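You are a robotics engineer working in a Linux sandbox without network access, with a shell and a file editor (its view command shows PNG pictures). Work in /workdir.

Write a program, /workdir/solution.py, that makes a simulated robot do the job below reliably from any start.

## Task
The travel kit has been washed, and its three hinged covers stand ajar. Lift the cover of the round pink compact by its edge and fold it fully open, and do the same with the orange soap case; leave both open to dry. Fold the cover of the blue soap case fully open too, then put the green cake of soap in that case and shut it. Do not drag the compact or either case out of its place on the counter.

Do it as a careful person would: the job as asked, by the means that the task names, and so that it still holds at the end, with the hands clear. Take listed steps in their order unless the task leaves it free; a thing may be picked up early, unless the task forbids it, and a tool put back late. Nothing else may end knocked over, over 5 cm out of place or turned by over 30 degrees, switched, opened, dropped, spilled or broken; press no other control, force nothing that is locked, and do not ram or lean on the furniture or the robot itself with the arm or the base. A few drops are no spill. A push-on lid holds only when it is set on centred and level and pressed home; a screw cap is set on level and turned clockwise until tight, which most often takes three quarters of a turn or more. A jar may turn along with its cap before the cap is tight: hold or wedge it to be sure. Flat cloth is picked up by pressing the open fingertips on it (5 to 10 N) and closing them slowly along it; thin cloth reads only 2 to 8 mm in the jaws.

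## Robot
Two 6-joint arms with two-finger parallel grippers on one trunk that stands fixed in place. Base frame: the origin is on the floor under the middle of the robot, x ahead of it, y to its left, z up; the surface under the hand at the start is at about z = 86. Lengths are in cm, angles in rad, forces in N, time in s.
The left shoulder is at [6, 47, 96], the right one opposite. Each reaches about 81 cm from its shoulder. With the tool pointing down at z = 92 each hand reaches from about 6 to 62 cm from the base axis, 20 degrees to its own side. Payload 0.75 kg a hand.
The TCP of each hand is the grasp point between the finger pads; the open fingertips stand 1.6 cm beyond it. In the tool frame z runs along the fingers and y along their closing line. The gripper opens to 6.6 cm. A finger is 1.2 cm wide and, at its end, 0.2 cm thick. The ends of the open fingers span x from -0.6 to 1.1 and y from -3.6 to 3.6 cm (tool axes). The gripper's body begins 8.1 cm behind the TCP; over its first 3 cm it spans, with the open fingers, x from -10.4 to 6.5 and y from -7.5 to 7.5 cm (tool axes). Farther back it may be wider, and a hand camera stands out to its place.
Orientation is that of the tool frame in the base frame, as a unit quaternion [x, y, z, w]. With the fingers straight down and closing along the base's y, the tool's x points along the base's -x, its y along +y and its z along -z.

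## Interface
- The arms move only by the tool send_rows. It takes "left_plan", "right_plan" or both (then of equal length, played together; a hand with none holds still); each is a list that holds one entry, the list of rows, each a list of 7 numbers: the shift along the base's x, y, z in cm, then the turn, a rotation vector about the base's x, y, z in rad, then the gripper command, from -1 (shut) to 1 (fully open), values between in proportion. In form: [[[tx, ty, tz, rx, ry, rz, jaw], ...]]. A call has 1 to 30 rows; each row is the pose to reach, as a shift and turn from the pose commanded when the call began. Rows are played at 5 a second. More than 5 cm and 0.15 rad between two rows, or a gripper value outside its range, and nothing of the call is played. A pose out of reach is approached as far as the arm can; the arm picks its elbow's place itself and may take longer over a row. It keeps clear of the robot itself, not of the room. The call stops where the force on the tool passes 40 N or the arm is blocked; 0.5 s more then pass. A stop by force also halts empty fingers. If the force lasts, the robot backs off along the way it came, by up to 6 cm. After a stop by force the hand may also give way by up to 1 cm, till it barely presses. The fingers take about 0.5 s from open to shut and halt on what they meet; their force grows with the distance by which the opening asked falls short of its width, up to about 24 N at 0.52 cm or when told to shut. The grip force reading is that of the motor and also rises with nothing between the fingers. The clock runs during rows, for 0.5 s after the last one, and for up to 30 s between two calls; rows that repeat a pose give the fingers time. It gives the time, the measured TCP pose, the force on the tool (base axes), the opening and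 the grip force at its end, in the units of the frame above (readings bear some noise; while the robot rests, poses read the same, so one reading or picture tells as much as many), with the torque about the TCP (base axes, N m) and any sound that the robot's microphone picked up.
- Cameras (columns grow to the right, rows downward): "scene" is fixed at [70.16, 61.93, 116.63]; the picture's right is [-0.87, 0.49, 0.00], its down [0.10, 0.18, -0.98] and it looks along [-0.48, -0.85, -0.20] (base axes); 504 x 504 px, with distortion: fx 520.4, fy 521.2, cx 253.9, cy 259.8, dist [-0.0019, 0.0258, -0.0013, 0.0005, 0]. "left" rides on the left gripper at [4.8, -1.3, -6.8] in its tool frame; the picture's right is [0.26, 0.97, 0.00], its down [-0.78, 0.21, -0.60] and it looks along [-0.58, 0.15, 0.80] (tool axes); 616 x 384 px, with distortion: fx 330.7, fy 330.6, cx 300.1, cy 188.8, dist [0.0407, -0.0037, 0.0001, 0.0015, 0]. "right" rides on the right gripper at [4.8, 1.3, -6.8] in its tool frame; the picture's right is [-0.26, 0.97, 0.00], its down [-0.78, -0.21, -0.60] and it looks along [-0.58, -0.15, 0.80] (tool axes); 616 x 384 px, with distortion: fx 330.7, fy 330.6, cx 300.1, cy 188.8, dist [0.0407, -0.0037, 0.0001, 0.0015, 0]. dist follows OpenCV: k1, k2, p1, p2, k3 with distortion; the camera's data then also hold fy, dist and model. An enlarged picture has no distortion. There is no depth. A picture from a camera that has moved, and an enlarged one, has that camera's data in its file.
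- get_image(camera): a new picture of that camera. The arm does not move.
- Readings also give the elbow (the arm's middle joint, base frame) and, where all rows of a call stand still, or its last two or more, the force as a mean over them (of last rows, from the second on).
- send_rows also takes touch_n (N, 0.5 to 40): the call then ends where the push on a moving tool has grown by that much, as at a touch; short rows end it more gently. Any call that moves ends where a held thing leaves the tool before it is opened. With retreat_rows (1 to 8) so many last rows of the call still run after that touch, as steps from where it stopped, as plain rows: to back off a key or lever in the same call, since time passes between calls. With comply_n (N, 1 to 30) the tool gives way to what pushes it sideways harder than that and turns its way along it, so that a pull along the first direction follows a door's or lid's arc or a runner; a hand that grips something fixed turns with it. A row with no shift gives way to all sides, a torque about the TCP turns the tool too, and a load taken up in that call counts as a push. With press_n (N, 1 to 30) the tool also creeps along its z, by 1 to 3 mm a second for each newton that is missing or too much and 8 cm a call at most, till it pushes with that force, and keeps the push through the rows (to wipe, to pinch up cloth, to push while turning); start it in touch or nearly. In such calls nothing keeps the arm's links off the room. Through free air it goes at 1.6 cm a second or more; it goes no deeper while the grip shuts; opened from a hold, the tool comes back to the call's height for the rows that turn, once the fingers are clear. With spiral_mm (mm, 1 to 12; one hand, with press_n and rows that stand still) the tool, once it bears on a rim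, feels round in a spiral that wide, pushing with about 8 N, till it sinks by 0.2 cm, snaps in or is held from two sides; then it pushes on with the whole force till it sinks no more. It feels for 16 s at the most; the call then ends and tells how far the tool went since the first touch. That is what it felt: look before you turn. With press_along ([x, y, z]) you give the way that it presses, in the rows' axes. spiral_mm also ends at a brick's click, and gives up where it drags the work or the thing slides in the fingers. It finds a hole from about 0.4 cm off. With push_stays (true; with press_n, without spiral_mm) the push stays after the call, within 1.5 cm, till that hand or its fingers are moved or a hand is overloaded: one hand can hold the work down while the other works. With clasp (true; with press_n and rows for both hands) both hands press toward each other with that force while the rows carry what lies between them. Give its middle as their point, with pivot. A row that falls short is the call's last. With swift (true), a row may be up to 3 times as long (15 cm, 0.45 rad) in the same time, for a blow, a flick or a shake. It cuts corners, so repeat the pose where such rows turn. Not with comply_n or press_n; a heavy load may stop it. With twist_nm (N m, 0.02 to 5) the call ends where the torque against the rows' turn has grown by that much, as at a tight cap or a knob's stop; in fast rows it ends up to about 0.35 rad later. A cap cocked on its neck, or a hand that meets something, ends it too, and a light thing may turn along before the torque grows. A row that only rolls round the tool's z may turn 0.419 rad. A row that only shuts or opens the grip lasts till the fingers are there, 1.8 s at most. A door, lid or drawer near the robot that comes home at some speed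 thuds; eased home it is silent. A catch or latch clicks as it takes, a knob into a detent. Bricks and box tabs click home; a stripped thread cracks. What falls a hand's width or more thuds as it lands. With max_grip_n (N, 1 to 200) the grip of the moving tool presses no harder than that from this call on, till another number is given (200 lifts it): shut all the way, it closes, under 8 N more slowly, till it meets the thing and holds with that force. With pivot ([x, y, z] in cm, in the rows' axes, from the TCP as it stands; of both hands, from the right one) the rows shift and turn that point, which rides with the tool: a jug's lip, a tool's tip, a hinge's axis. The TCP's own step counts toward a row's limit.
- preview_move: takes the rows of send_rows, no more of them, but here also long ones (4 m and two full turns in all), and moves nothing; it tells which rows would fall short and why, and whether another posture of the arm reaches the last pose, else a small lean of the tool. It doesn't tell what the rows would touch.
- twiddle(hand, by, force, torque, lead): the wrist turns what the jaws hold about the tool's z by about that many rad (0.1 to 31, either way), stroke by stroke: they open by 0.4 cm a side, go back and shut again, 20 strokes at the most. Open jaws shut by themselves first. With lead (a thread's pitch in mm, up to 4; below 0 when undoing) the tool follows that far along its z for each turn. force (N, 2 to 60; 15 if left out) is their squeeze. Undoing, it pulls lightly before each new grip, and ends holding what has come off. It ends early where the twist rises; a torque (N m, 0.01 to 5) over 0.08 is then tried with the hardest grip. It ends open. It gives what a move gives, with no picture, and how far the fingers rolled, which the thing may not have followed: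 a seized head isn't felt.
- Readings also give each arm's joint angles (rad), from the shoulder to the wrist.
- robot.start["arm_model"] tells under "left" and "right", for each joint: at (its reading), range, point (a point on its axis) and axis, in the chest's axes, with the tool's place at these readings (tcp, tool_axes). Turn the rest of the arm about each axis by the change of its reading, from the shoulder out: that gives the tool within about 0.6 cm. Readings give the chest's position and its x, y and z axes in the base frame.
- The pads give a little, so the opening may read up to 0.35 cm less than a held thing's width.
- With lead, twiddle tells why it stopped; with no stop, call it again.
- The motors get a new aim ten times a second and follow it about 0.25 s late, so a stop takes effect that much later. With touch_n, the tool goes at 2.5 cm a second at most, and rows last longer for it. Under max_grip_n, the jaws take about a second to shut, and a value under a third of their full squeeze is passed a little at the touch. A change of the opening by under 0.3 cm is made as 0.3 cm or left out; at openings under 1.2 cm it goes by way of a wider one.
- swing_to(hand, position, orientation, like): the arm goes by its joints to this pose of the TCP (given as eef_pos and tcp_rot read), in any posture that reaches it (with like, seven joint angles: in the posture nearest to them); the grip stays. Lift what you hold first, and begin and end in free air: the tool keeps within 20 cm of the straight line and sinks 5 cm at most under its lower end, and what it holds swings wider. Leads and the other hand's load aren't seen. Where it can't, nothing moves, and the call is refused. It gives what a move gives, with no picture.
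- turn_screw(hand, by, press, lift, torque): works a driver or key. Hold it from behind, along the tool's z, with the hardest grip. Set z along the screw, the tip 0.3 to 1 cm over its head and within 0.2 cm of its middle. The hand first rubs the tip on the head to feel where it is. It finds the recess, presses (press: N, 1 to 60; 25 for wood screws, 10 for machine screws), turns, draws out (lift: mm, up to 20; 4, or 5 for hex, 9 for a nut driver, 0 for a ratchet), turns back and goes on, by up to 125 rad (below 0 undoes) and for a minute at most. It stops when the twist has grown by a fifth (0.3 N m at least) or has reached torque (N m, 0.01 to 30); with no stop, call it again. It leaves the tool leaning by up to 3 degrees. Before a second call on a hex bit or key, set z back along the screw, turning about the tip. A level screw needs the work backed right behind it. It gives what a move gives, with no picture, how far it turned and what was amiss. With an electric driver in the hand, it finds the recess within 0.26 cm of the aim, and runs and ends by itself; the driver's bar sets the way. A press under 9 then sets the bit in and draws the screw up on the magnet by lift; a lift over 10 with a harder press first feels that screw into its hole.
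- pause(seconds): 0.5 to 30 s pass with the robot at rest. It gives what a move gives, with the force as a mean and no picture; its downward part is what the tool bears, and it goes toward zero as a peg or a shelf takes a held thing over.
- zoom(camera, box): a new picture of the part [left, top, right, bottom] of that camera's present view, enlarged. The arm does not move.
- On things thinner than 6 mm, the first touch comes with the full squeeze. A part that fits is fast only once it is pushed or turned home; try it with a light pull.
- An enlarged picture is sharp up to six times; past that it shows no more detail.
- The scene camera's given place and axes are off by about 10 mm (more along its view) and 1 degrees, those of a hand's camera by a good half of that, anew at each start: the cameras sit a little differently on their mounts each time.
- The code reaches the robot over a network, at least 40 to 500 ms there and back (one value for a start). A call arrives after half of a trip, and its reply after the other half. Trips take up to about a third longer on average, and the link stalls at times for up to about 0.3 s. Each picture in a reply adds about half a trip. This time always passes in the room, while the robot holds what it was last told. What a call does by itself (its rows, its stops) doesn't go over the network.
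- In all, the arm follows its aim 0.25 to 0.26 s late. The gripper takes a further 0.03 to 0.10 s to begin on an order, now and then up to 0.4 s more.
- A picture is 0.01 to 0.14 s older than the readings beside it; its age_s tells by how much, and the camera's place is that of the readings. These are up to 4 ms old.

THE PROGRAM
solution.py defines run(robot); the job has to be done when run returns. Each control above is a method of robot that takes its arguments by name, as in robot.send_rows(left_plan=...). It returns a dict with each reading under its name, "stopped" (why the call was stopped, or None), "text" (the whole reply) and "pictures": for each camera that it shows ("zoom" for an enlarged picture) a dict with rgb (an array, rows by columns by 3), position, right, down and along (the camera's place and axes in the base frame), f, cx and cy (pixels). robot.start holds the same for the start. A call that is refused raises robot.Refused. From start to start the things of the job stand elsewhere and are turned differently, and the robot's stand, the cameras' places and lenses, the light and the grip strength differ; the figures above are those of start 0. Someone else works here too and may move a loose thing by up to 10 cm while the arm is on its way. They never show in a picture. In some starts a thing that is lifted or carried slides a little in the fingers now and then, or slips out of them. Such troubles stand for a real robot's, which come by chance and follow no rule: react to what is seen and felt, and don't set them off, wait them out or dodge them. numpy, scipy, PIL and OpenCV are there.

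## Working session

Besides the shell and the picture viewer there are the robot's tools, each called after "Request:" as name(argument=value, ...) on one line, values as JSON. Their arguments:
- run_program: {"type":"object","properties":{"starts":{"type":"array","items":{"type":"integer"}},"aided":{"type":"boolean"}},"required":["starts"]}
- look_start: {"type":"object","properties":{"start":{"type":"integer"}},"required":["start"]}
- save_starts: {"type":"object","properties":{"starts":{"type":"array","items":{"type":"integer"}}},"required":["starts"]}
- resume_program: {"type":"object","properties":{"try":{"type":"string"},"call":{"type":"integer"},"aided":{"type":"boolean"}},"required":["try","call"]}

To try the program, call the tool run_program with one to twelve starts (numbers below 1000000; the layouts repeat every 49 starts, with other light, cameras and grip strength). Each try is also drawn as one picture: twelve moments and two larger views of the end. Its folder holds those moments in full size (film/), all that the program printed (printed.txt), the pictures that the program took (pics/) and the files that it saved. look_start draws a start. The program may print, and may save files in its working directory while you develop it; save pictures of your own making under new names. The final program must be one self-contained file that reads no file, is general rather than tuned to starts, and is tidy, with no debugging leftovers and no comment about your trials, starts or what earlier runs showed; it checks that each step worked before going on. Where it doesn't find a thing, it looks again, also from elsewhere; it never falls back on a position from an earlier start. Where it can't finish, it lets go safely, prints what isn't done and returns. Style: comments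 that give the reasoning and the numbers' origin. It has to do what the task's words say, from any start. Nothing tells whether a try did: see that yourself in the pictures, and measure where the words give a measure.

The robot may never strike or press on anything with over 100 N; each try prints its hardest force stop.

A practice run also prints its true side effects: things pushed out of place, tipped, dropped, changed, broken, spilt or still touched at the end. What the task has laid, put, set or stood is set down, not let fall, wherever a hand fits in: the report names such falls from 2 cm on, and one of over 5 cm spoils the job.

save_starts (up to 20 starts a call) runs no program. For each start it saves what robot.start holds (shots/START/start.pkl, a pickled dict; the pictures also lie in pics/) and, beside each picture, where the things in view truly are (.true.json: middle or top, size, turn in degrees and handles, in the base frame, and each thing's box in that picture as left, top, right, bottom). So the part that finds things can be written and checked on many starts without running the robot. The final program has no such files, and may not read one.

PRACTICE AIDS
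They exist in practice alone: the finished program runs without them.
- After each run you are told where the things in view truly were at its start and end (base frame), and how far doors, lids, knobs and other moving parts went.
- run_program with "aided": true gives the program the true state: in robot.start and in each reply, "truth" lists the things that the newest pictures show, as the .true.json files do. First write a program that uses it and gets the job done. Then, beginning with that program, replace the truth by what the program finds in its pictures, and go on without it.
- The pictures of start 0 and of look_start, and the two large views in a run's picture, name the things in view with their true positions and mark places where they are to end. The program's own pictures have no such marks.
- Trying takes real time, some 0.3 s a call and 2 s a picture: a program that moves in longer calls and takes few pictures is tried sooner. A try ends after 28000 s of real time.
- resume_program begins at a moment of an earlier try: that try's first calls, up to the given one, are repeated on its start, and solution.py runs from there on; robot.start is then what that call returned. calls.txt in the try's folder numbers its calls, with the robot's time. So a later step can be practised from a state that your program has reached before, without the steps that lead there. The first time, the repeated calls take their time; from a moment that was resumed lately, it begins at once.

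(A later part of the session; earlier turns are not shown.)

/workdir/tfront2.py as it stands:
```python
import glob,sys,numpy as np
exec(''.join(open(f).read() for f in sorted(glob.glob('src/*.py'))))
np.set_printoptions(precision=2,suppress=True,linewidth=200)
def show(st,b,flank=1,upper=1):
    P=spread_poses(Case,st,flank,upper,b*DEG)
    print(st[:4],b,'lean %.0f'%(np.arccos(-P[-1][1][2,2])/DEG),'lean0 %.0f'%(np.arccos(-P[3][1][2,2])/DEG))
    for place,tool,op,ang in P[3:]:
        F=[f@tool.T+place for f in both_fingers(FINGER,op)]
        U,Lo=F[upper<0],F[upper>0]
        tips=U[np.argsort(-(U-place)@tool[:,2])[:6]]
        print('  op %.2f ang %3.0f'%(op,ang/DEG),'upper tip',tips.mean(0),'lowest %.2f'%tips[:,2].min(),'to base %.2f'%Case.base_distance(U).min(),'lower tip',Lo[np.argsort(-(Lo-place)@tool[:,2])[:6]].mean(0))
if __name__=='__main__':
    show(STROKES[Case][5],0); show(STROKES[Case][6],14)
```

```bash
cd /workdir; cat tfront.py; cat troom.py; cat tearly2.py; cat exp.py; cat dev.py | head -120
```

```text
import glob,re,sys
for f in sorted(glob.glob('runs/0[3-9][0-9]_*/dev.log')):
    n=int(f[5:8])
    if n<37: continue
    L=open(f).read().split('\n')
    for i,l in enumerate(L):
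        m=re.match(r'plan (\w+) case (\w+) \[(.*)\]',l)
        if not m: continue
        v=[float(x) for x in m[3].split()]
        idx=int(v[0])+(1 if n<51 and v[0]>=4 else 0)
        if idx not in (5,6): continue
        rows=[]
        for k in L[i+1:i+30]:
            if k.startswith('plan'): break
            r=re.match(r'#(\d+) e\[(.*?)\] gap (\S+)/(\S+) F\[(.*?)\] g\d+ (.*?)\|',k)
            if r and 1<float(r[4])<6.55:
                t=r[6].split()
                if len(t)==6: rows.append((r[3],r[4],int(float(t[4])),int(float(t[5]))))
        print(f[5:17],m[1][:2],m[2][0],idx,int(v[3]),'bend %.1f'%v[4],' '.join('%s:%d:%d'%(a,c,d) for a,b,c,d in rows[2:-1]))
"""best attainable room from things per layout and stroke"""
import pickle,sys,time,glob
exec(''.join(open(f).read() for f in sorted(glob.glob('src/*.py'))))
_d=open('dev.py').read();exec(_d[_d.index('exec_info = {}'):_d.index('_bp = best_plan')])
np.set_printoptions(precision=2,suppress=True,linewidth=200)
L=pickle.load(open('layouts.pkl','rb'))
class R: start=pickle.load(open('shots/0/start.pkl','rb'))
def options(J,th,choices):
    rows=[]
    for (c,poses),arm in product(choices,J.arms):
        info=exec_info[id(poses[1][0])]
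        P=np.array([arm.joints(p,t) for p,t,_,_ in th.placed(poses)]);jerk=np.abs(np.diff(P[1:-1],axis=0)).max()
        if joint_margin(P)<0 or jerk>0.8: continue
        r=np.min([arm.room([P[k]],poses[k][2],[th]) for k in (0,1,-1,-2,*range(2,len(P)-2,3))],0)
        if min(r[1:])>LEAST_ROOM: rows.append((r[0],P[:,2].min()-CRANK,arm.side[0],info,r))
    return rows
def setup(s):
    J=Job(R);W=J.world;o=L[s]
    for k,a in(('compact',50),('orange',29.8),('blue',29.8),('soap',0)): W.reset(getattr(W,k),[*o[k][:2],(o[k][2]+90)*DEG,a*DEG])
    return J,W
if __name__=='__main__':
  print(len(HAND_BODY))
  for s in [int(a) for a in sys.argv[1:]] or range(49):
    J,W=setup(s);line=''
    for th,angs in ((W.compact,[50]),(W.orange,[29.8,60]),(W.blue,[29.8,60])):
        goal=th.shape.full_open if th is W.blue else W.free_angle(th)
        for a in angs:
            th.pose[3]=a*DEG;rows=options(J,th,opening_choices(th,goal))
            b=[max([r for r in rows if r[1]>lim],key=lambda r:r[0],default=None) for lim in (0.65,0.4,0)]
            if b[0] is None or b[0][0]<1.2: line+=' | %s%d '%(th.name[4],a)+' '.join('-' if r is None else '%.1f(%s%d b%d)'%(r[0],r[2],r[3][0],r[3][3]) for r in b)
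        th.pose[3]=goal
    if line: print(s,line,flush=True)
from troom import *
def plan(J,th,goal):
    c,best=weigh(J.arms,th,opening_choices(th,goal))
    if best is None: return c,'NONE'
    arm,lk,poses=best
    P=np.array([arm.joints(p,t) for p,t,_,_ in th.placed(poses)])
    r=np.min([arm.room([P[k]],poses[k][2],[th]) for k in range(len(P))],0)
    i=exec_info[id(poses[1][0])]
    return c,'c%.1f %s S%d b%d room %.1f/%.1f/%.1f e%.2f end %.0f'%(c,arm.side[0],i[0],i[3],*r,P[:,2].min()-CRANK,poses[-1][3]/DEG)
for s in range(int(sys.argv[1]),49,2):
    J,W=setup(s);t=time.time();now=plan(J,W.blue,HALF_OPEN)
    W.compact.pose[3]=125*DEG;W.orange.pose[3]=W.free_angle(W.orange)
    late=plan(J,W.blue,HALF_OPEN)
    if late[0]>2.5: print('L%d %s late: %s | early: %s  (%.0fs)'%(s,'EARLY' if late[0]>now[0]+5 else '     ',late[1],now[1],time.time()-t),flush=True)
def run(robot):
    try:
        J = _restore(robot); W = J.world; arm = J.arms[0]; _CUR[:] = [W.orange]
        P = _sp(Case, STROKES[Case][6]._replace(lifted=(-2, 0, 0)), 1, 1, 14 * DEG)[5:]
        poses = W.orange.placed([backed_off(P[0]), *P]); sunk = 0.15
        steps = [(arm.leaning(place - sunk * UP, tool, HOLD_DOWN), opening) for place, tool, opening, _ in poses[1:]]
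        done = 7
        arm.stroke([(q, min(opening, arm.gap)) for q, opening in steps[done::-1]])
        place, tool, _, _ = poses[1]; away = poses[0]
        arm.follow([arm.joints(place + (0.1 - sunk) * UP, tool)], openings=[max(arm.gap - 0.4, 0)], touching=True)
        arm.set_opening(0)
        arm.line(away[0] + 0.1 * UP, away[1])
    except GiveUp as e: print('Stopped', e)
    finally: _save()


# ======== development hooks
import pickle as _pk, time as _time
import builtins as _bi
_F = open('dev.log', 'w')
def print(*a):
    _bi.print(*a, file=_F, flush=True)
    if str(a[0]).startswith('Stopped'): _bi.print(*a)
np.set_printoptions(precision=2, suppress=True, linewidth=200)
_CUR = []; _LOG = []; _ALL = []; _VIEWS = []; _T = {}; _N = [0]; _VERB = [False]; _JOB = []
def _truth_of(th):
    if th.pose is None or not _T.get('t'): return None
    nb = {Case: 'soap case', Compact: 'powder compact', Soap: 'cake of soap'}[th.shape]
    nl = {Case: 'soap case lid', Compact: 'compact lid', Soap: None}[th.shape]
    bs = [t for t in _T['t'] if t['name'] == nb]
    if not bs: return None
    b = min(bs, key=lambda t: np.hypot(*(np.array(t['centre'][:2]) - th.pose[:2])))
    ls = [t for t in _T['t'] if t['name'] == nl]
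    a = min(ls, key=lambda t: np.linalg.norm(np.array(t['pivot']) - b['centre']))['now'] if ls else 0
    return [*b['centre'], b['yaw'], b['tilt'], a]
def _merge(new):
    old = _T.get('t') or []
    key = lambda t: np.array(t.get('pivot', t['centre'])[:2])
    keep = []
    for o in old:
        same = [n for n in new if n['name'] == o['name']]
        if not same or (o['name'].startswith('soap case') and len(same) < 2 and np.linalg.norm(key(same[0]) - key(o)) > 10.5): keep.append(o)
    _T['t'] = list(new) + keep
class _Robot:
    def __init__(s, r): s.r = r; s.start = r.start; s.Refused = r.Refused; _T['t'] = r.start.get('truth')
    def __getattr__(s, n):
        def call(**k):
            r = getattr(s.r, n)(**k); _N[0] += 1
            if r.get('truth'): _merge(r['truth'])
            _ALL.append((_N[0], n, r.get('time_s'), r.get('truth')))
            if n == 'get_image': _T['pic'] = r['pictures'][k['camera']]
            if r.get('stopped'): print('  #%d STOP' % _N[0], r['stopped'])
            snd = [l for l in r['text'].split('\n') if 'sound' in l.lower() or 'heard' in l.lower()]
            if snd: snd.append(r.get('heard'))
            if snd: print('  #%d' % _N[0], snd)
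            return r
        return call
_follow = Arm.follow
def _f(s, path, *a, **k):
    try: _follow(s, path, *a, **k)
    finally:
        _LOG.append((_N[0], s.side, s.aim.copy(), s.command.copy(), s.q.copy(), s.forwards.copy(), k.get('touching', False), s.extra_lag.copy(), s.reply[s.side + '_wrist_force'], s.reply[s.side + '_moment']))
        if _VERB[0] or _CUR:
            e = forward(s.side, s.q)[0] - forward(s.side, s.aim)[0]
            print('#%d e%s' % (_N[0], np.round(e * 10).astype(int)), 'gap %.1f/%.1f' % (s.gap, s.opening), 'F%s' % np.round(s.reply[s.side + '_wrist_force']).astype(int), 'g%.0f' % s.reply[s.side + '_gripper_force'], *[' '.join('%g' % v for v in _truth_of(t) or []) + ' |' for t in _VERB[0] or _CUR])
Arm.follow = _f
_look = Arm.look
def _l(s):
    v = _look(s); v.n = _N[0]; _VIEWS.append(dict(n=_N[0], side=s.side, gap=v.gap, pic={**_T['pic'], 'rgb': None}, truth=_T['t'], state=s.world.state.copy(), poses=[t.pose for t in s.world.things])); v.rgb = _T['pic']['rgb']; v.k = len(_VIEWS) - 1
    return v
Arm.look = _l
_track = World.track
def _t(s, view, th, *a, **k):
    before = th.pose.copy(); f = _track(s, view, th, *a, **k)
    if view.k >= 8:
        print(' #%d %s %d' % (view.n, 'entry' if k else 'view', view.k), th.name[4:], 'q %.2f seen %.2f' % (f.quality, f.seen) if f else 'LOST', 'est', np.r_[th.pose[:2], th.pose[2:] / DEG - [90, 0]], 'chg', f.change[:3] if f else '', 'true', _truth_of(th))
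        im = np.ascontiguousarray(view.rgb[..., ::-1]); o, h = th.frame()
        for u in view.pixels(view.outline([x @ h.T + o for x in th.solids(th.pose[3])])[0]):
            if abs(u).max() < 2000: cv2.circle(im, tuple(np.round(u).astype(int)), 1, (0, 255, 255), -1)
        cv2.imwrite('ov%02d_%s.jpg' % (view.k, th.name.split()[1]), im)
    return f
World.track = _t
def _save():
    _pk.dump((_LOG, _VIEWS), open('log.pkl', 'wb')); _pk.dump(_ALL, open('all.pkl', 'wb'))
def _overlay(view, solids, tag):
    im = np.ascontiguousarray(view.rgb[..., ::-1])
    for u in view.pixels(view.outline(solids)[0]):
        if abs(u).max() < 2000: cv2.circle(im, tuple(np.round(u).astype(int)), 1, (0, 255, 255), -1)
    cv2.imwrite('ov%02d_%s.jpg' % (view.k, tag), im)
_SNAP = {}
def _snap():
    J = _JOB[0]; W = J.world
    _SNAP[_N[0]] = _pk.dumps((W.state, W.spread, [t.pose for t in W.things], [{k: v for k, v in a.__dict__.items() if k not in ('robot', 'world', 'reply')} for a in J.arms], None if J.working is None else J.working.side, _T['t']))
    _pk.dump(_SNAP, open('snap.pkl', 'wb'))
_measure = Job.measure
def _m(s, *a, **k):
    r = _measure(s, *a, **k); _snap(); return r
Job.measure = _m
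def _restore(robot):
    import base64
    r = _Robot(robot); st, sp, poses, arms, w, _T['t'] = _pk.loads(base64.b64decode(_STATE)); _N[0] = _CALL
    class R: start = {s + '_joint angles': [0] * 7 for s in SIDES} | {s + '_finger_gap': 0 for s in SIDES}
    J = Job(R); _JOB.append(J); J.world.state, J.world.spread = st, sp; _VIEWS.extend([None] * 50)
    for t, p in zip(J.world.things, poses): t.pose = p
    for a, d in zip(J.arms, arms):
        a.__dict__.update(d); a.robot = r
        if a.side == w: J.working = a
    return J
_fit = Fit.__init__
def _fi(s, view, *a): _fit(s, view, *a); _T['fit'] = s; _T['fitview'] = view
Fit.__init__ = _fi
_sih = Job.soap_in_hand
def _sih2(J, arm, grip):
    r = _sih(J, arm, grip); fit, view, tool = _T['fit'], _T['fitview'], arm.pose()[1]
    print(' #%d in hand %d q %.2f seen %.2f' % (view.n, view.k, fit.quality, fit.seen), fit.change[:3] @ tool, fit.change[3:6] @ tool / DEG); _overlay(view, fit.solids, 'hand'); return r
Job.soap_in_hand = _sih2
def _bl(s, *a): Exception.__init__(s, *a); print('blocked', *a)
Blocked.__init__ = _bl
_sic = World.soap_in_case
def _sic2(s, view): r = _sic(s, view); print("soap in case", r); return r
World.soap_in_case = _sic2
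exec_info = {}
_sp = spread_poses
def spread_poses(shape, stroke, flank, upper, bearing):
    P = _sp(shape, stroke, flank, upper, bearing)
    for p in P: exec_info[id(p[0])] = (STROKES[shape].index(stroke), flank, upper, round(bearing / DEG))
    return P
def _info(arm, thing, poses):
    Q = np.array([arm.joints(p, t) for p, t, _, _ in thing.placed(poses)])
    room = np.min([arm.room([q], p[2], [thing]) for q, p in zip(Q, poses)], 0)
    return (*exec_info.get(id(poses[1][0]), (-1, 0, poses[1][2], np.arccos(-poses[1][1][2, 2]) / DEG)), Q[:, 2].min() - CRANK, np.abs(np.diff(Q[1:-1], axis=0)).max(), room[0], room[1])
_bp = best_plan
def best_plan(arms, thing, choices):
    arm, lookout, poses = r = _bp(arms, thing, choices)
```

```bash
cd /workdir; python3 tfront.py | cut -c1-200; cat tfront4.py; cat exp_var.py; sed -n 120,200p dev.py
```

```text
037_start147 or l 5 0 bend 1.4 
037_start147 bl r 6 42 bend 0.8 
037_start148 or l 5 0 bend 1.6 
037_start169 or l 5 6 bend 2.1 
037_start170 or l 5 0 bend 1.7 
037_start170 bl l 6 28 bend 1.1 
037_start171 or l 5 0 bend 1.9 
037_start172 or l 5 6 bend 1.7 
037_start173 or l 5 6 bend 1.6 
037_start173 bl l 6 42 bend 0.7 
037_start174 or l 5 6 bend 2.0 
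037_start174 bl l 6 28 bend 1.0 
037_start177 or l 6 21 bend 1.8 
037_start178 or l 5 6 bend 2.0 
037_start178 bl l 6 56 bend 1.0 
038_start167 or l 5 6 bend 1.4 1.6:0:61 1.5:0:61 1.6:3:61 5.3:0:108 5.7:0:121 6.1:2:130
038_start180 or l 5 0 bend 1.5 2.0:0:60 1.9:0:60 1.9:2:60 5.3:0:119 5.8:1:130 5.9:4:130
038_start181 or l 5 6 bend 2.0 2.0:0:61 1.9:0:61 2.0:0:61 5.4:0:118 5.7:0:130 5.9:3:130
038_start182 or l 6 14 bend 1.8 2.8:0:68 2.7:0:68 2.8:6:68 5.3:1:130 5.6:1:130 5.9:3:130
038_start182 bl l 6 56 bend 0.9 1.7:0:66 1.6:0:66 1.7:1:66 5.2:0:130 5.5:0:130 5.9:2:130
038_start183 or l 5 6 bend 1.4 1.6:0:61 1.5:0:61 1.6:0:61 5.3:0:114 5.7:0:128 6.0:2:130
038_start184 or l 6 14 bend 1.9 2.1:0:66 2.0:0:66 2.1:6:66 5.4:1:130 5.6:1:130 5.9:3:130
038_start184 bl r 6 42 bend 1.3 2.0:0:66 1.9:0:66 2.0:0:66 5.2:0:130 5.6:1:130 5.9:2:130
038_start186 or l 5 6 bend 1.8 2.0:0:60 1.9:0:60 2.0:1:60 5.4:0:120 5.8:1:130 5.9:4:130
038_start187 or l 5 6 bend 1.6 2.0:0:61 1.9:0:61 2.0:3:61 5.3:0:115 5.8:0:130 5.9:3:130
038_start188 or l 5 0 bend 1.7 2.0:0:62 2.0:0:62 2.0:1:62 5.4:0:120 5.7:1:130 5.8:5:130
038_start188 bl r 6 21 bend 1.0 1.6:0:62 1.5:0:62 1.5:0:62 5.3:0:123 5.7:1:130 6.0:3:130
038_start191 or l 5 0 bend 1.8 1.7:0:58 1.5:0:58 1.6:1:58 5.3:0:111 5.8:0:127 5.9:3:130
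038_start191 bl l 6 28 bend 0.8 2.0:0:65 1.9:0:65 1.9:0:65 5.2:0:114 5.6:0:129 5.7:2:130
038_start192 or l 5 0 bend 1.3 2.0:0:61 1.9:0:61 1.9:0:61 5.3:0:122 5.7:1:130 6.0:3:130
038_start192 bl r 6 35 bend 0.8 1.7:0:61 1.7:0:61 1.6:0:61 1.6:2:61 5.2:0:115 5.7:0:130 5.9:2:130
038_start193 or l 5 6 bend 1.9 2.0:0:62 1.9:0:62 1.9:0:62 5.3:0:122 5.8:1:130 6.0:3:130
046_start158 or l 5 6 bend 1.5 1.6:0:61 1.5:0:61 1.6:0:61 4.3:0:81 4.6:0:94 5.0:0:103
046_start158 bl r 6 56 bend 1.1 1.7:0:64 1.6:0:64 1.6:3:64 5.1:1:117 5.5:0:130 5.8:2:130
046_start158 or l 5 6 bend 1.6 4.3:0:103 4.2:0:103 4.2:3:103 5.4:0:117 5.8:0:130 5.9:3:130
046_start164 or l 5 6 bend 1.9 1.7:0:61 1.6:0:61 1.6:1:61 5.3:0:118 5.8:0:130 6.0:3:130
046_start168 or l 5 6 bend 1.7 1.7:0:60 1.6:0:60 1.6:2:60 5.4:0:117 5.7:0:130 5.8:3:130
046_start168 bl l 6 28 bend 0.6 2.0:0:65 2.0:0:65 2.0:0:65 1.8:0:65 1.8:0:65 5.2:0:124 5.6:1:130 5.9:2:130
046_start175 or l 5 0 bend 1.7 2.1:0:60 1.9:0:60 2.0:1:60 5.3:0:116 5.7:0:130 5.8:4:130
046_start176 or l 5 6 bend 1.6 1.7:0:60 1.6:0:60 1.7:2:60 4.3:0:74 4.6:0:85 4.9:0:94
046_start176 bl r 6 35 bend 0.4 1.7:0:62 1.7:0:62 1.6:0:62 1.7:2:62 5.1:0:116 5.5:0:130 5.8:1:130
046_start179 or l 5 6 bend 1.9 1.7:0:60 1.5:0:60 1.6:3:60 5.3:0:116 5.8:0:130 5.9:3:130
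046_start189 or l 5 0 bend 1.5 2.0:0:62 1.9:0:62 1.9:0:62 5.3:0:126 5.6:2:130 5.8:5:130
046_start189 bl l 6 28 bend 0.5 1.6:0:60 1.5:0:60 1.5:0:60 5.2:0:123 5.6:1:130 5.7:4:130
046_start190 or l 5 0 bend 1.9 2.0:0:60 1.9:0:60 2.0:0:60 5.3:0:115 5.7:0:130 5.8:3:130
046_start194 or l 5 6 bend 1.7 1.7:0:61 1.6:0:61 1.6:2:61 5.3:0:115 5.7:0:129 5.8:3:130
046_start195 or l 5 0 bend 1.8 2.1:0:60 2.0:0:60 2.0:1:60 5.4:0:115 5.7:0:130 5.9:3:130
049_start218 or l 5 6 bend 2.0 2.0:0:61 1.9:0:61 2.0:1:61 5.3:0:116 5.7:0:130 5.9:3:130
049_start222 or l 5 0 bend 1.7 1.6:0:57 1.5:0:57 1.6:0:57 5.3:0:120 5.7:1:130 5.9:3:130
049_start222 bl l 6 42 bend 0.7 1.7:0:64 1.7:0:64 1.6:0:64 1.6:0:64 5.2:1:130 5.5:0:130 5.8:1:130
049_start225 or l 5 6 bend 1.6 2.0:0:60 1.9:0:60 2.0:2:60 4.3:0:81 4.6:0:92 4.9:0:102
049_start225 bl r 6 28 bend 0.3 1.3:0:61 1.2:0:61 1.2:1:61 5.2:0:111 5.5:0:127 5.8:1:130
049_start225 or l 5 0 bend 1.5 4.3:0:103 4.2:0:103 4.1:0:103 5.3:0:115 5.7:0:128 5.8:3:130
049_start226 or l 6 14 bend 1.7 2.4:0:66 2.3:0:66 2.4:0:66 5.3:0:126 5.6:2:130 6.0:3:130
049_start232 or l 5 6 bend 1.6 2.0:0:60 1.9:0:60 2.0:1:60 5.3:0:120 5.7:1:130 5.8:5:130
049_start234 or l 5 6 bend 1.8 1.6:0:59 1.5:0:59 1.5:1:59 5.3:0:119 5.8:0:130 5.8:4:130
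049_start236 or l 5 6 bend 1.6 2.0:0:61 1.9:0:61 2.0:0:61 5.3:0:119 5.8:1:130 5.9:4:130
049_start239 or l 5 0 bend 1.9 2.1:0:60 2.0:0:60 2.1:0:60 5.3:0:118 5.8:1:130 5.8:4:130
049_start243 or l 5 6 bend 1.7 2.0:0:61 1.9:0:61 2.0:0:61 5.3:0:116 5.7:0:130 5.8:3:130
049_start244 or l 5 0 bend 1.8 2.1:0:60 2.0:0:60 2.0:1:60 5.3:0:113 5.7:0:130 5.8:3:130
051_start265 or l 5 0 bend 1.5 1.7:0:61 1.6:0:61 1.6:1:61 5.3:0:118 5.7:1:130 5.8:4:130
051_start278 or l 5 0 bend 1.5 2.0:0:61 1.9:0:61 2.0:1:61 5.3:0:120 5.7:1:130 5.8:4:130
051_start281 or l 5 0 bend 1.5 2.0:0:61 1.9:0:61 1.9:0:61 5.4:0:127 5.7:1:130 5.9:4:130
051_start283 or l 5 6 bend 1.8 2.0:0:61 1.9:0:61 1.9:1:61 5.3:0:120 5.7:0:130 5.9:3:130
051_start285 or l 5 0 bend 1.7 2.0:0:60 1.9:0:60 2.0:2:60 5.4:0:118 5.7:0:130 5.8:4:130
051_start288 or l 5 6 bend 1.9 2.0:0:61 1.9:0:61 1.9:1:61 5.3:0:124 5.8:2:130 5.9:5:130
051_start293 or l 5 0 bend 1.8 2.1:0:60 2.0:0:60 2.0:2:60 5.4:0:113 5.7:0:127 5.9:2:130
051_start342 or l 5 0 bend 1.8 2.1:0:60 1.9:0:60 2.0:3:60 5.3:0:117 5.7:0:130 5.8:4:130
056_start327 or l 5 0 bend 1.5 1.3:0:57 1.1:0:57 1.2:1:57 5.3:0:118 5.7:0:130 5.8:4:130
059_start357 or l 5 0 bend 1.8 2.4:0:64 2.3:0:64 2.4:0:64 5.4:0:116 5.8:0:130 5.9:3:130
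059_start358 or l 5 6 bend 2.0 2.5:0:61 2.3:0:61 2.4:3:61 5.3:0:123 5.7:1:130 5.8:5:130
059_start364 or l 5 6 bend 1.7 1.6:0:61 1.4:0:61 1.5:3:61 5.3:0:117 5.7:0:130 5.8:4:130
059_start364 bl l 6 28 bend 0.6 2.8:0:69 2.7:0:69 2.8:0:69 5.2:0:126 5.6:1:130 5.9:3:130
059_start371 or l 5 6 bend 1.6 2.4:0:60 2.3:0:60 2.3:2:60 5.3:0:113 5.8:0:128 5.9:2:130
059_start376 or l 5 0 bend 1.5 2.0:0:60 1.9:0:60 2.0:0:60 5.3:0:117 5.7:0:130 5.8:4:130
059_start382 or l 5 0 bend 1.7 2.0:0:61 1.9:0:61 2.0:0:61 5.3:0:119 5.7:1:130 5.8:4:130
065_start427 or l 6 14 bend 1.8 2.8:0:69 2.7:0:69 2.8:4:69 5.3:0:130 5.6:1:130 5.8:3:130
065_start427 bl l 6 56 bend 0.9 2.0:0:67 2.0:0:67 1.9:0:67 2.0:6:67 5.1:0:127 5.4:0:130 5.8:1:130
from tfront2 import *
def brief(st,b):
    P=spread_poses(Case,st,1,1,b*DEG); out=[]
    for place,tool,op,ang in P:
        F=[f@tool.T+place for f in both_fingers(FINGER,op)]; U,Lo=F
        tip=U[np.argsort(-(U-place)@tool[:,2])[:6]]
        d=from_cover(Case,U,ang); c=U[d.argmin()]
        out.append('%.1f:%d/z%.1f/b%.1f/l%d'%(op,ang/DEG,tip[:,2].min(),TIP-(c-place)@tool[:,2],np.arccos(-tool[2,2])/DEG))
    body=min((HAND_BODY@t.T+p)[:,2].min() for p,t,_,_ in P)
    lt=Lo[np.argsort(-(Lo-place)@tool[:,2])[:6]].mean(0)
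    print(st.lifted[0],st.backs,st.steady,b,'body %.1f'%body,'lowtip',lt[[0,2]],' '.join(out[3::1]))
S=STROKES[Case][5]
for r,back,steady in ((2,2.9,4.2),(2.5,2.9,4.2),(2.5,2.9,3.6),(2.6,3.1,3.8),(2.5,2.9,3.0),(2.8,3.4,3.4),(3,3.7,3.0)):
    brief(S._replace(lifted=(-r,0,0),backs=(back,0),steady=steady),0)
import inspect as _in
def _push30(tool, opening, spot, start, until):
    f = _pp(tool, opening, spot, start, 0)
    if not f: return f
    P = f[1]; S = P[2:-2]; A = [p[3] for p in S][::-1]
    end = np.array([np.interp(29 * DEG, A, [p[0][i] for p in S][::-1]) for i in range(3)])
    S = [p for p in S if p[3] > 32 * DEG] + [(end, tool, opening, 29 * DEG)]
    last = (end + about_y(15 * DEG) @ UP, tool, opening, 29 * DEG)
    return f[0], [*P[:2], *S, last, backed_off(last)]
_pp = push_poses; push_poses = _push30
def variant(arm, poses, P, mode, rebase):
    (place, tool, op0, _), *stroke = poses
    arm.line(place - 1.5 * tool[:, 2] + 0.15 * UP, tool); arm.settle()
    arm.line(place + 0.15 * UP, tool, pace=0.7)
    arm.line(place - P * UP, tool, touching=True)
    sunk = place[2] - arm.pose()[0][2]
    plan = [arm.joints(p - sunk * UP, t) for p, t, *_ in poses]; load = [arm.joints(p - (sunk + P) * UP, t) for p, t, *_ in poses]
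    O = [p[2] for p in poses]; H = []
    if mode == 'one':
        path, ops = [], []
        for k in range(1, len(poses)): path += [(load[k - 1] + load[k]) / 2, load[k]]; ops += [O[k - 1], O[k]]
        arm.follow(path, openings=ops, touching=True)
    for k in range(1, len(poses)) if mode != 'one' else ():
        if rebase:
            d = plan[k] - plan[k - 1]; a0, a1 = plan[k - 1].copy(), plan[k].copy()
            for a in (a0, a1): a[1:3] += (arm.q - plan[k - 1])[1:3] + np.array([0.72, 0.3]) * DEG * P
            fw = np.where(np.abs(d) > 0.03 * DEG, d > 0, arm.forwards); fw[1:3] = d[1:3] > 0.1 * DEG; fw = fw.astype(int)
            c0, c1 = [a - (joint_lag(a) + arm.extra_lag)[fw, range(6)] for a in (a0, a1)]
            m = {'ff': 0, 'mid': 0.5}[mode]; cm = c0 + m * (c1 - c0)
            arm.send([(cm, O[k - 1]), (cm, O[k]), (c1, O[k]), (c1, O[k])]); arm.aim, arm.forwards = a1, fw
        elif mode == 'ff': arm.follow([load[k]], openings=[O[k]], touching=True)
        else: arm.follow([(load[k - 1] + load[k]) / 2, load[k]], openings=O[k - 1:k + 1], touching=True)
        H.append('%.0f' % (10 * (arm.pose()[0][2] - poses[k][0][2] + sunk)) + ('s' if arm.gap < O[k] - 0.15 else ''))
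    t = _truth_of(_JOB[0].world.blue); place, tool = poses[-1][:2]
    arm.follow([arm.joints(place + (0.1 - sunk) * UP, tool)], openings=[arm.gap - 0.4], touching=True)
    arm.set_opening(0)
    arm.line(place + 0.1 * UP - APPROACH * tool[:, 2], tool)
    return 'sunk %.2f h ' % sunk + ' '.join(H)
VARIANTS = [(1.6, 'mid', 0), (1.6, 'one', 0), (1.6, 'ff', 1), (1.6, 'mid', 1), (2.4, 'one', 0), (2.4, 'mid', 1), (2.4, 'ff', 0)]
def run(robot):
    try:
        J = _restore(robot); W = J.world; b = W.blue; arm = J.arms[1]; h0 = b.pose[2]
        for v in VARIANTS:
            bearing = round(49 + (b.pose[2] - h0) / DEG)
            P = spread_poses(Case, STROKES[Case][1], 1, 1, bearing * DEG)
            look = arm.lookout(b, arm.joints(*b.placed([backed_off(P[0])])[0][:2]))[1]
            J.reach_for(arm, b, look, [backed_off(P[0])]); arm.look(); t0 = _truth_of(b)
            s = variant(arm, b.placed(P), *v)
            W.reset(b, [*b.pose[:3], P[-1][3]], NEW_SPREAD / 2); J.measure(arm, b, look); t1 = _truth_of(b)
            print('RES', v, 'b%d' % bearing, 'a%.0f>%.0f d%.1f y%.0f' % (t0[5], t1[5], np.hypot(t1[0] - t0[0], t1[1] - t0[1]), t1[3] - t0[3]), s)
            for _ in range(3):
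                a2, look, poses, info = best_plan([arm], b, islice(shutting_choices([arm], b), 100))
                if J.reach_for(arm, b, look, poses):
                    J.push(arm, b.placed(poses)); W.reset(b, [*b.pose[:3], 30 * DEG], NEW_SPREAD / 2); J.measure(arm, b, look); break
    finally: _save()
    arm, lookout, poses = r = _bp(arms, thing, choices)
    print('plan', thing.name[4:], arm.side, np.round(_info(arm, thing, poses), 2)); return r
_pls = plan_soap
def plan_soap(world, *a):
    r = _pls(world, *a)
    if r is None: print('no hold'); return r
    carry = r[0]
    print('plan soap', carry.arm.side, 'cost %.2f' % carry.cost, 'direct' if carry.target is world.blue else carry.target.pose[:2]); return r
_mc = Job.move_cover
def _mc2(s, th, g):
    _CUR[:] = [th]; _mc(s, th, g); _CUR[:] = []
Job.move_cover = _mc2
_ps = Job.move_soap
def _ps2(s, *a, **k): _CUR[:] = [s.world.soap, s.world.blue]; return _ps(s, *a, **k)
Job.move_soap = _ps2
_lo = Job.leave_open
def _lo2(s): _CUR[:] = []; _lo(s)
Job.leave_open = _lo2
```

```bash
cd /workdir; cat tfront2.py; python3 tfront4.py | cut -c1-260; cat tfront3.py
```

```text
import glob,sys,numpy as np
exec(''.join(open(f).read() for f in sorted(glob.glob('src/*.py'))))
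np.set_printoptions(precision=2,suppress=True,linewidth=200)
def show(st,b,flank=1,upper=1):
    P=spread_poses(Case,st,flank,upper,b*DEG)
    print(st[:4],b,'lean %.0f'%(np.arccos(-P[-1][1][2,2])/DEG),'lean0 %.0f'%(np.arccos(-P[3][1][2,2])/DEG))
    for place,tool,op,ang in P[3:]:
        F=[f@tool.T+place for f in both_fingers(FINGER,op)]
        U,Lo=F[upper<0],F[upper>0]
        tips=U[np.argsort(-(U-place)@tool[:,2])[:6]]
        print('  op %.2f ang %3.0f'%(op,ang/DEG),'upper tip',tips.mean(0),'lowest %.2f'%tips[:,2].min(),'to base %.2f'%Case.base_distance(U).min(),'lower tip',Lo[np.argsort(-(Lo-place)@tool[:,2])[:6]].mean(0))
if __name__=='__main__':
    show(STROKES[Case][5],0); show(STROKES[Case][6],14)
-2 (2.9, 0) 4.2 0 body 3.6 lowtip [-0.54  1.36] 2.0:56/z3.6/b4.9/l44 2.4:59/z3.9/b4.9/l44 2.8:62/z4.2/b4.6/l44 3.2:65/z4.4/b4.6/l44 3.5:68/z4.7/b4.5/l44 3.9:71/z5.0/b0.0/l44 4.3:80/z5.2/b-0.0/l44 4.7:90/z5.2/b-0.0/l42 5.0:101/z5.2/b-0.0/l39 5.4:113/z5.1/b0.0/l
-2.5 (2.9, 0) 4.2 0 body 2.9 lowtip [-0.51  1.41] 2.1:54/z4.0/b4.6/l49 2.4:57/z4.3/b4.6/l49 2.8:59/z4.6/b4.2/l49 3.2:63/z4.9/b4.2/l49 3.6:65/z5.1/b3.9/l49 3.9:71/z5.4/b0.0/l49 4.3:79/z5.7/b0.0/l48 4.7:87/z5.7/b0.0/l46 5.1:95/z5.7/b-0.0/l44 5.4:105/z5.6/b-0.0/l
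-2.5 (2.9, 0) 3.6 0 body 2.5 lowtip [-0.51  1.41] 2.1:52/z4.2/b4.9/l51 2.4:55/z4.5/b4.2/l51 2.8:58/z4.8/b3.8/l51 3.2:61/z5.1/b3.8/l51 3.6:64/z5.4/b0.0/l51 3.9:71/z5.6/b0.0/l50 4.3:79/z5.7/b0.0/l48 4.7:87/z5.7/b0.0/l46 5.1:95/z5.7/b-0.0/l44 5.4:105/z5.6/b-0.0/l
-2.6 (3.1, 0) 3.8 0 body 2.2 lowtip [-0.27  1.37] 2.0:53/z4.3/b4.9/l53 2.4:56/z4.6/b4.2/l53 2.8:58/z4.9/b3.8/l53 3.2:61/z5.1/b3.8/l53 3.5:67/z5.4/b0.0/l53 3.9:74/z5.7/b0.0/l52 4.3:81/z5.8/b0.0/l50 4.6:89/z5.8/b-0.0/l48 5.0:97/z5.8/b0.0/l45 5.4:106/z5.7/b-0.0/l
-2.5 (2.9, 0) 3.0 0 body 2.1 lowtip [-0.51  1.41] 2.1:51/z4.4/b4.2/l54 2.4:54/z4.7/b3.8/l54 2.8:57/z5.0/b3.8/l54 3.2:60/z5.3/b3.8/l53 3.6:63/z5.4/b0.0/l52 3.9:71/z5.6/b0.0/l50 4.3:79/z5.7/b0.0/l48 4.7:87/z5.7/b0.0/l46 5.1:95/z5.7/b-0.0/l44 5.4:105/z5.6/b-0.0/l
-2.8 (3.4, 0) 3.4 0 body 1.4 lowtip [0.09 1.33] 2.0:52/z4.6/b3.9/l58 2.4:55/z5.0/b3.9/l58 2.8:58/z5.3/b0.0/l58 3.1:65/z5.6/b0.0/l58 3.5:72/z5.8/b-0.0/l58 3.8:78/z5.9/b-0.0/l55 4.2:85/z6.0/b0.0/l53 4.6:92/z6.0/b0.0/l51 4.9:99/z6.0/b0.0/l48 5.3:108/z5.9/b-0.0/l4
-3 (3.7, 0) 3.0 0 body 0.6 lowtip [0.46 1.32] 2.1:53/z5.1/b0.0/l63 2.5:60/z5.5/b0.0/l63 2.8:67/z5.8/b0.0/l63 3.2:72/z6.0/b0.0/l62 3.6:78/z6.1/b0.0/l60 4.0:85/z6.2/b0.0/l57 4.4:92/z6.2/b0.0/l54 4.8:99/z6.1/b0.0/l51 5.1:107/z6.0/b-0.0/l48 5.5:116/z5.9/b0.0/l45 5
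import pickle,glob,sys,numpy as np
exec(''.join(open(f).read() for f in sorted(glob.glob('src/*.py'))))
np.set_printoptions(precision=2,suppress=True,linewidth=200)
def study(run,lo,hi,k,upper,extra=()):
    LOG,V=pickle.load(open('runs/%s/log.pkl'%run,'rb'))
    v=[v for v in V if v and v['n']>hi][0]   # state after the entry picture
    W=World(); W.state=v['state']
    for t,p in zip(W.things,v['poses']): t.pose=p
    # poses were reset after the stroke: base pose is kept
    th=W.things[k]; o,h=th.frame()
    rows=[(r[0],r[1],r[2],r[4],r[8]) for r in LOG if lo<=r[0]<=hi]
    for n,side,aim,q,F in rows:
        pa,ta=W.tool_pose(side,aim); p,t=W.tool_pose(side,q)
        print(n,'aim',(pa-o)@h,'is',(p-o)@h,'z-axis',t[:,2]@h,'F',np.array(F)@h)
    for pos,quat,gap in extra:
        q=inverse(side,np.array(pos),Rotation.from_quat(quat).as_matrix()); p,t=W.tool_pose(side,q)
        print('fail: is',(p-o)@h,t[:,2]@h,'upper tip',(p+t@[0.2,upper*(gap/2+.1),1.6]-o)@h)
study('065_start427',73,81,1,1,[([22.7, 9.03, 89.7],[0.622, 0.703, 0.172, 0.3],2.78),([23.33, 8.92, 90.06],[0.633, 0.709, 0.146, 0.274],4.08)])
for p in spread_poses(Case,STROKES[Case][6],1,1,14*DEG)[5:]: print(p[0],p[1][:,2],round(p[2],2))
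```

```bash
cd /workdir; python3 tfront2.py; python3 tfront3.py; ls runs/064_start427 runs/064_start427/film; sed -n 70,82p runs/064_start427/calls.txt | cut -c1-250
```

```text
((-3.2, 0, 3.2), (-2, 0, 0), (2.9, 0), (0.5, 0.5)) 0 lean 29 lean0 45
  op 2.05 ang  56 upper tip [1.43 0.04 3.7 ] lowest 3.65 to base 1.00 lower tip [-0.14  0.09  2.14]
  op 2.42 ang  59 upper tip [1.7  0.04 3.96] lowest 3.91 to base 1.00 lower tip [-0.14  0.09  2.14]
  op 2.79 ang  62 upper tip [1.96 0.03 4.23] lowest 4.17 to base 1.00 lower tip [-0.14  0.09  2.14]
  op 3.16 ang  65 upper tip [2.23 0.02 4.49] lowest 4.43 to base 1.23 lower tip [-0.14  0.09  2.14]
  op 3.54 ang  68 upper tip [2.49 0.01 4.75] lowest 4.70 to base 1.50 lower tip [-0.14  0.09  2.14]
  op 3.91 ang  71 upper tip [2.76 0.01 5.01] lowest 4.96 to base 1.76 lower tip [-0.14  0.09  2.14]
  op 4.28 ang  81 upper tip [3.04 0.   5.23] lowest 5.18 to base 1.98 lower tip [-0.15  0.09  2.12]
  op 4.66 ang  91 upper tip [3.38 0.   5.26] lowest 5.21 to base 2.01 lower tip [-0.19  0.09  2.01]
  op 5.03 ang 101 upper tip [3.75 0.   5.22] lowest 5.17 to base 1.99 lower tip [-0.24  0.09  1.89]
  op 5.40 ang 113 upper tip [4.14 0.   5.1 ] lowest 5.05 to base 1.97 lower tip [-0.31  0.09  1.75]
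  op 5.77 ang 127 upper tip [4.55 0.   4.86] lowest 4.82 to base 1.95 lower tip [-0.4   0.09  1.58]
  op 6.15 ang 145 upper tip [4.98 0.   4.42] lowest 4.38 to base 1.92 lower tip [-0.54  0.09  1.36]
((-3.2, 1.2, 3.2), (-2, 0, 0), (2.9, 0), (1, 0.5)) 14 lean 30 lean0 44
  op 2.04 ang  58 upper tip [ 1.38 -0.22  3.79] lowest 3.64 to base 1.00 lower tip [-0.26 -0.45  2.32]
  op 2.41 ang  61 upper tip [ 1.65 -0.19  4.03] lowest 3.89 to base 1.00 lower tip [-0.26 -0.45  2.32]
  op 2.78 ang  64 upper tip [ 1.93 -0.15  4.28] lowest 4.14 to base 1.00 lower tip [-0.26 -0.45  2.32]
  op 3.15 ang  67 upper tip [ 2.2  -0.11  4.52] lowest 4.38 to base 1.18 lower tip [-0.26 -0.45  2.32]
  op 3.52 ang  70 upper tip [ 2.47 -0.08  4.77] lowest 4.63 to base 1.43 lower tip [-0.26 -0.45  2.32]
  op 3.89 ang  73 upper tip [ 2.75 -0.04  5.01] lowest 4.87 to base 1.67 lower tip [-0.26 -0.45  2.32]
  op 4.26 ang  81 upper tip [ 3.03 -0.01  5.23] lowest 5.09 to base 1.89 lower tip [-0.26 -0.45  2.3 ]
  op 4.63 ang  91 upper tip [ 3.37 -0.01  5.26] lowest 5.12 to base 1.92 lower tip [-0.3  -0.45  2.2 ]
  op 5.00 ang 101 upper tip [ 3.73 -0.01  5.22] lowest 5.09 to base 1.91 lower tip [-0.34 -0.46  2.08]
  op 5.36 ang 113 upper tip [ 4.11 -0.01  5.11] lowest 4.98 to base 1.90 lower tip [-0.4  -0.46  1.94]
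  op 5.73 ang 127 upper tip [ 4.52 -0.01  4.88] lowest 4.76 to base 1.89 lower tip [-0.48 -0.46  1.78]
  op 6.10 ang 144 upper tip [ 4.95 -0.    4.46] lowest 4.34 to base 1.88 lower tip [-0.6  -0.46  1.57]
73 aim [-1.25  0.06  5.72] is [-1.08  0.24  5.76] z-axis [ 0.67 -0.17 -0.72] F [-1.3  9.4  2.5]
74 aim [-0.25 -0.21  4.64] is [-0.3  -0.11  4.64] z-axis [ 0.67 -0.18 -0.72] F [-3.1  9.2  4. ]
75 aim [-0.36  0.1   3.59] is [-0.23 -0.13  4.36] z-axis [ 0.67 -0.18 -0.72] F [ 0.1 -3.1 15.1]
76 aim [-0.36  0.1   3.66] is [-0.32 -0.07  4.34] z-axis [ 0.67 -0.17 -0.72] F [-2.3 -2.1 -2.3]
78 aim [0.81 0.18 3.97] is [0.96 0.04 4.67] z-axis [ 0.58 -0.17 -0.8 ] F [-0.6 -0.5 -2.4]
79 aim [1.04 0.19 3.82] is [ 1.13 -0.06  4.76] z-axis [ 0.53 -0.17 -0.83] F [-3.2  1.6 -0.9]
80 aim [1.29 0.2  3.56] is [ 1.53 -0.3   4.8 ] z-axis [ 0.47 -0.17 -0.86] F [-6.5  8.4 16.8]
81 aim [ 1.42 -0.16  4.4 ] is [ 1.51 -0.33  4.76] z-axis [ 0.47 -0.17 -0.87] F [ 0.4  0.2 -6.8]
fail: is [-0.32 -0.03  4.3 ] [ 0.67 -0.16 -0.72] upper tip [1.86 0.07 4.08]
fail: is [ 0.39 -0.01  4.61] [ 0.61 -0.16 -0.77] upper tip [3.07 0.13 4.63]
[-0.25 -0.21  4.49] [ 0.67 -0.18 -0.72] 2.78
[-0.11 -0.19  4.61] [ 0.67 -0.18 -0.72] 3.15
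[ 0.03 -0.17  4.73] [ 0.67 -0.18 -0.72] 3.52
[ 0.16 -0.15  4.86] [ 0.67 -0.18 -0.72] 3.89
[ 0.31 -0.14  4.96] [ 0.67 -0.18 -0.72] 4.26
[ 0.5  -0.14  4.96] [ 0.64 -0.17 -0.75] 4.63
[ 0.71 -0.15  4.92] [ 0.61 -0.17 -0.77] 5.0
[ 0.93 -0.15  4.84] [ 0.58 -0.17 -0.8 ] 5.36
[ 1.16 -0.16  4.7 ] [ 0.53 -0.17 -0.83] 5.73
[ 1.42 -0.16  4.44] [ 0.47 -0.17 -0.87] 6.1
runs/064_start427:
calls.txt
film
film.png
pics
printed.txt
solution.py

runs/064_start427/film:
00_0s.png
01_17s.png
02_30s.png
03_74s.png
04_92s.png
05_113s.png
06_128s.png
07_155s.png
08_186s.png
09_237s.png
10_268s.png
11_308s.png
70 180.7 s send_rows
71 183.3 s send_rows
72 183.7 s get_image
73 185.6 s send_rows
74 187.6 s send_rows
75 188.9 s send_rows
76 190.2 s send_rows
77 211.6 s send_rows
78 218.1 s send_rows
79 220.1 s send_rows
80 222.0 s send_rows
81 223.8 s send_rows
82 226.1 s send_rows
```

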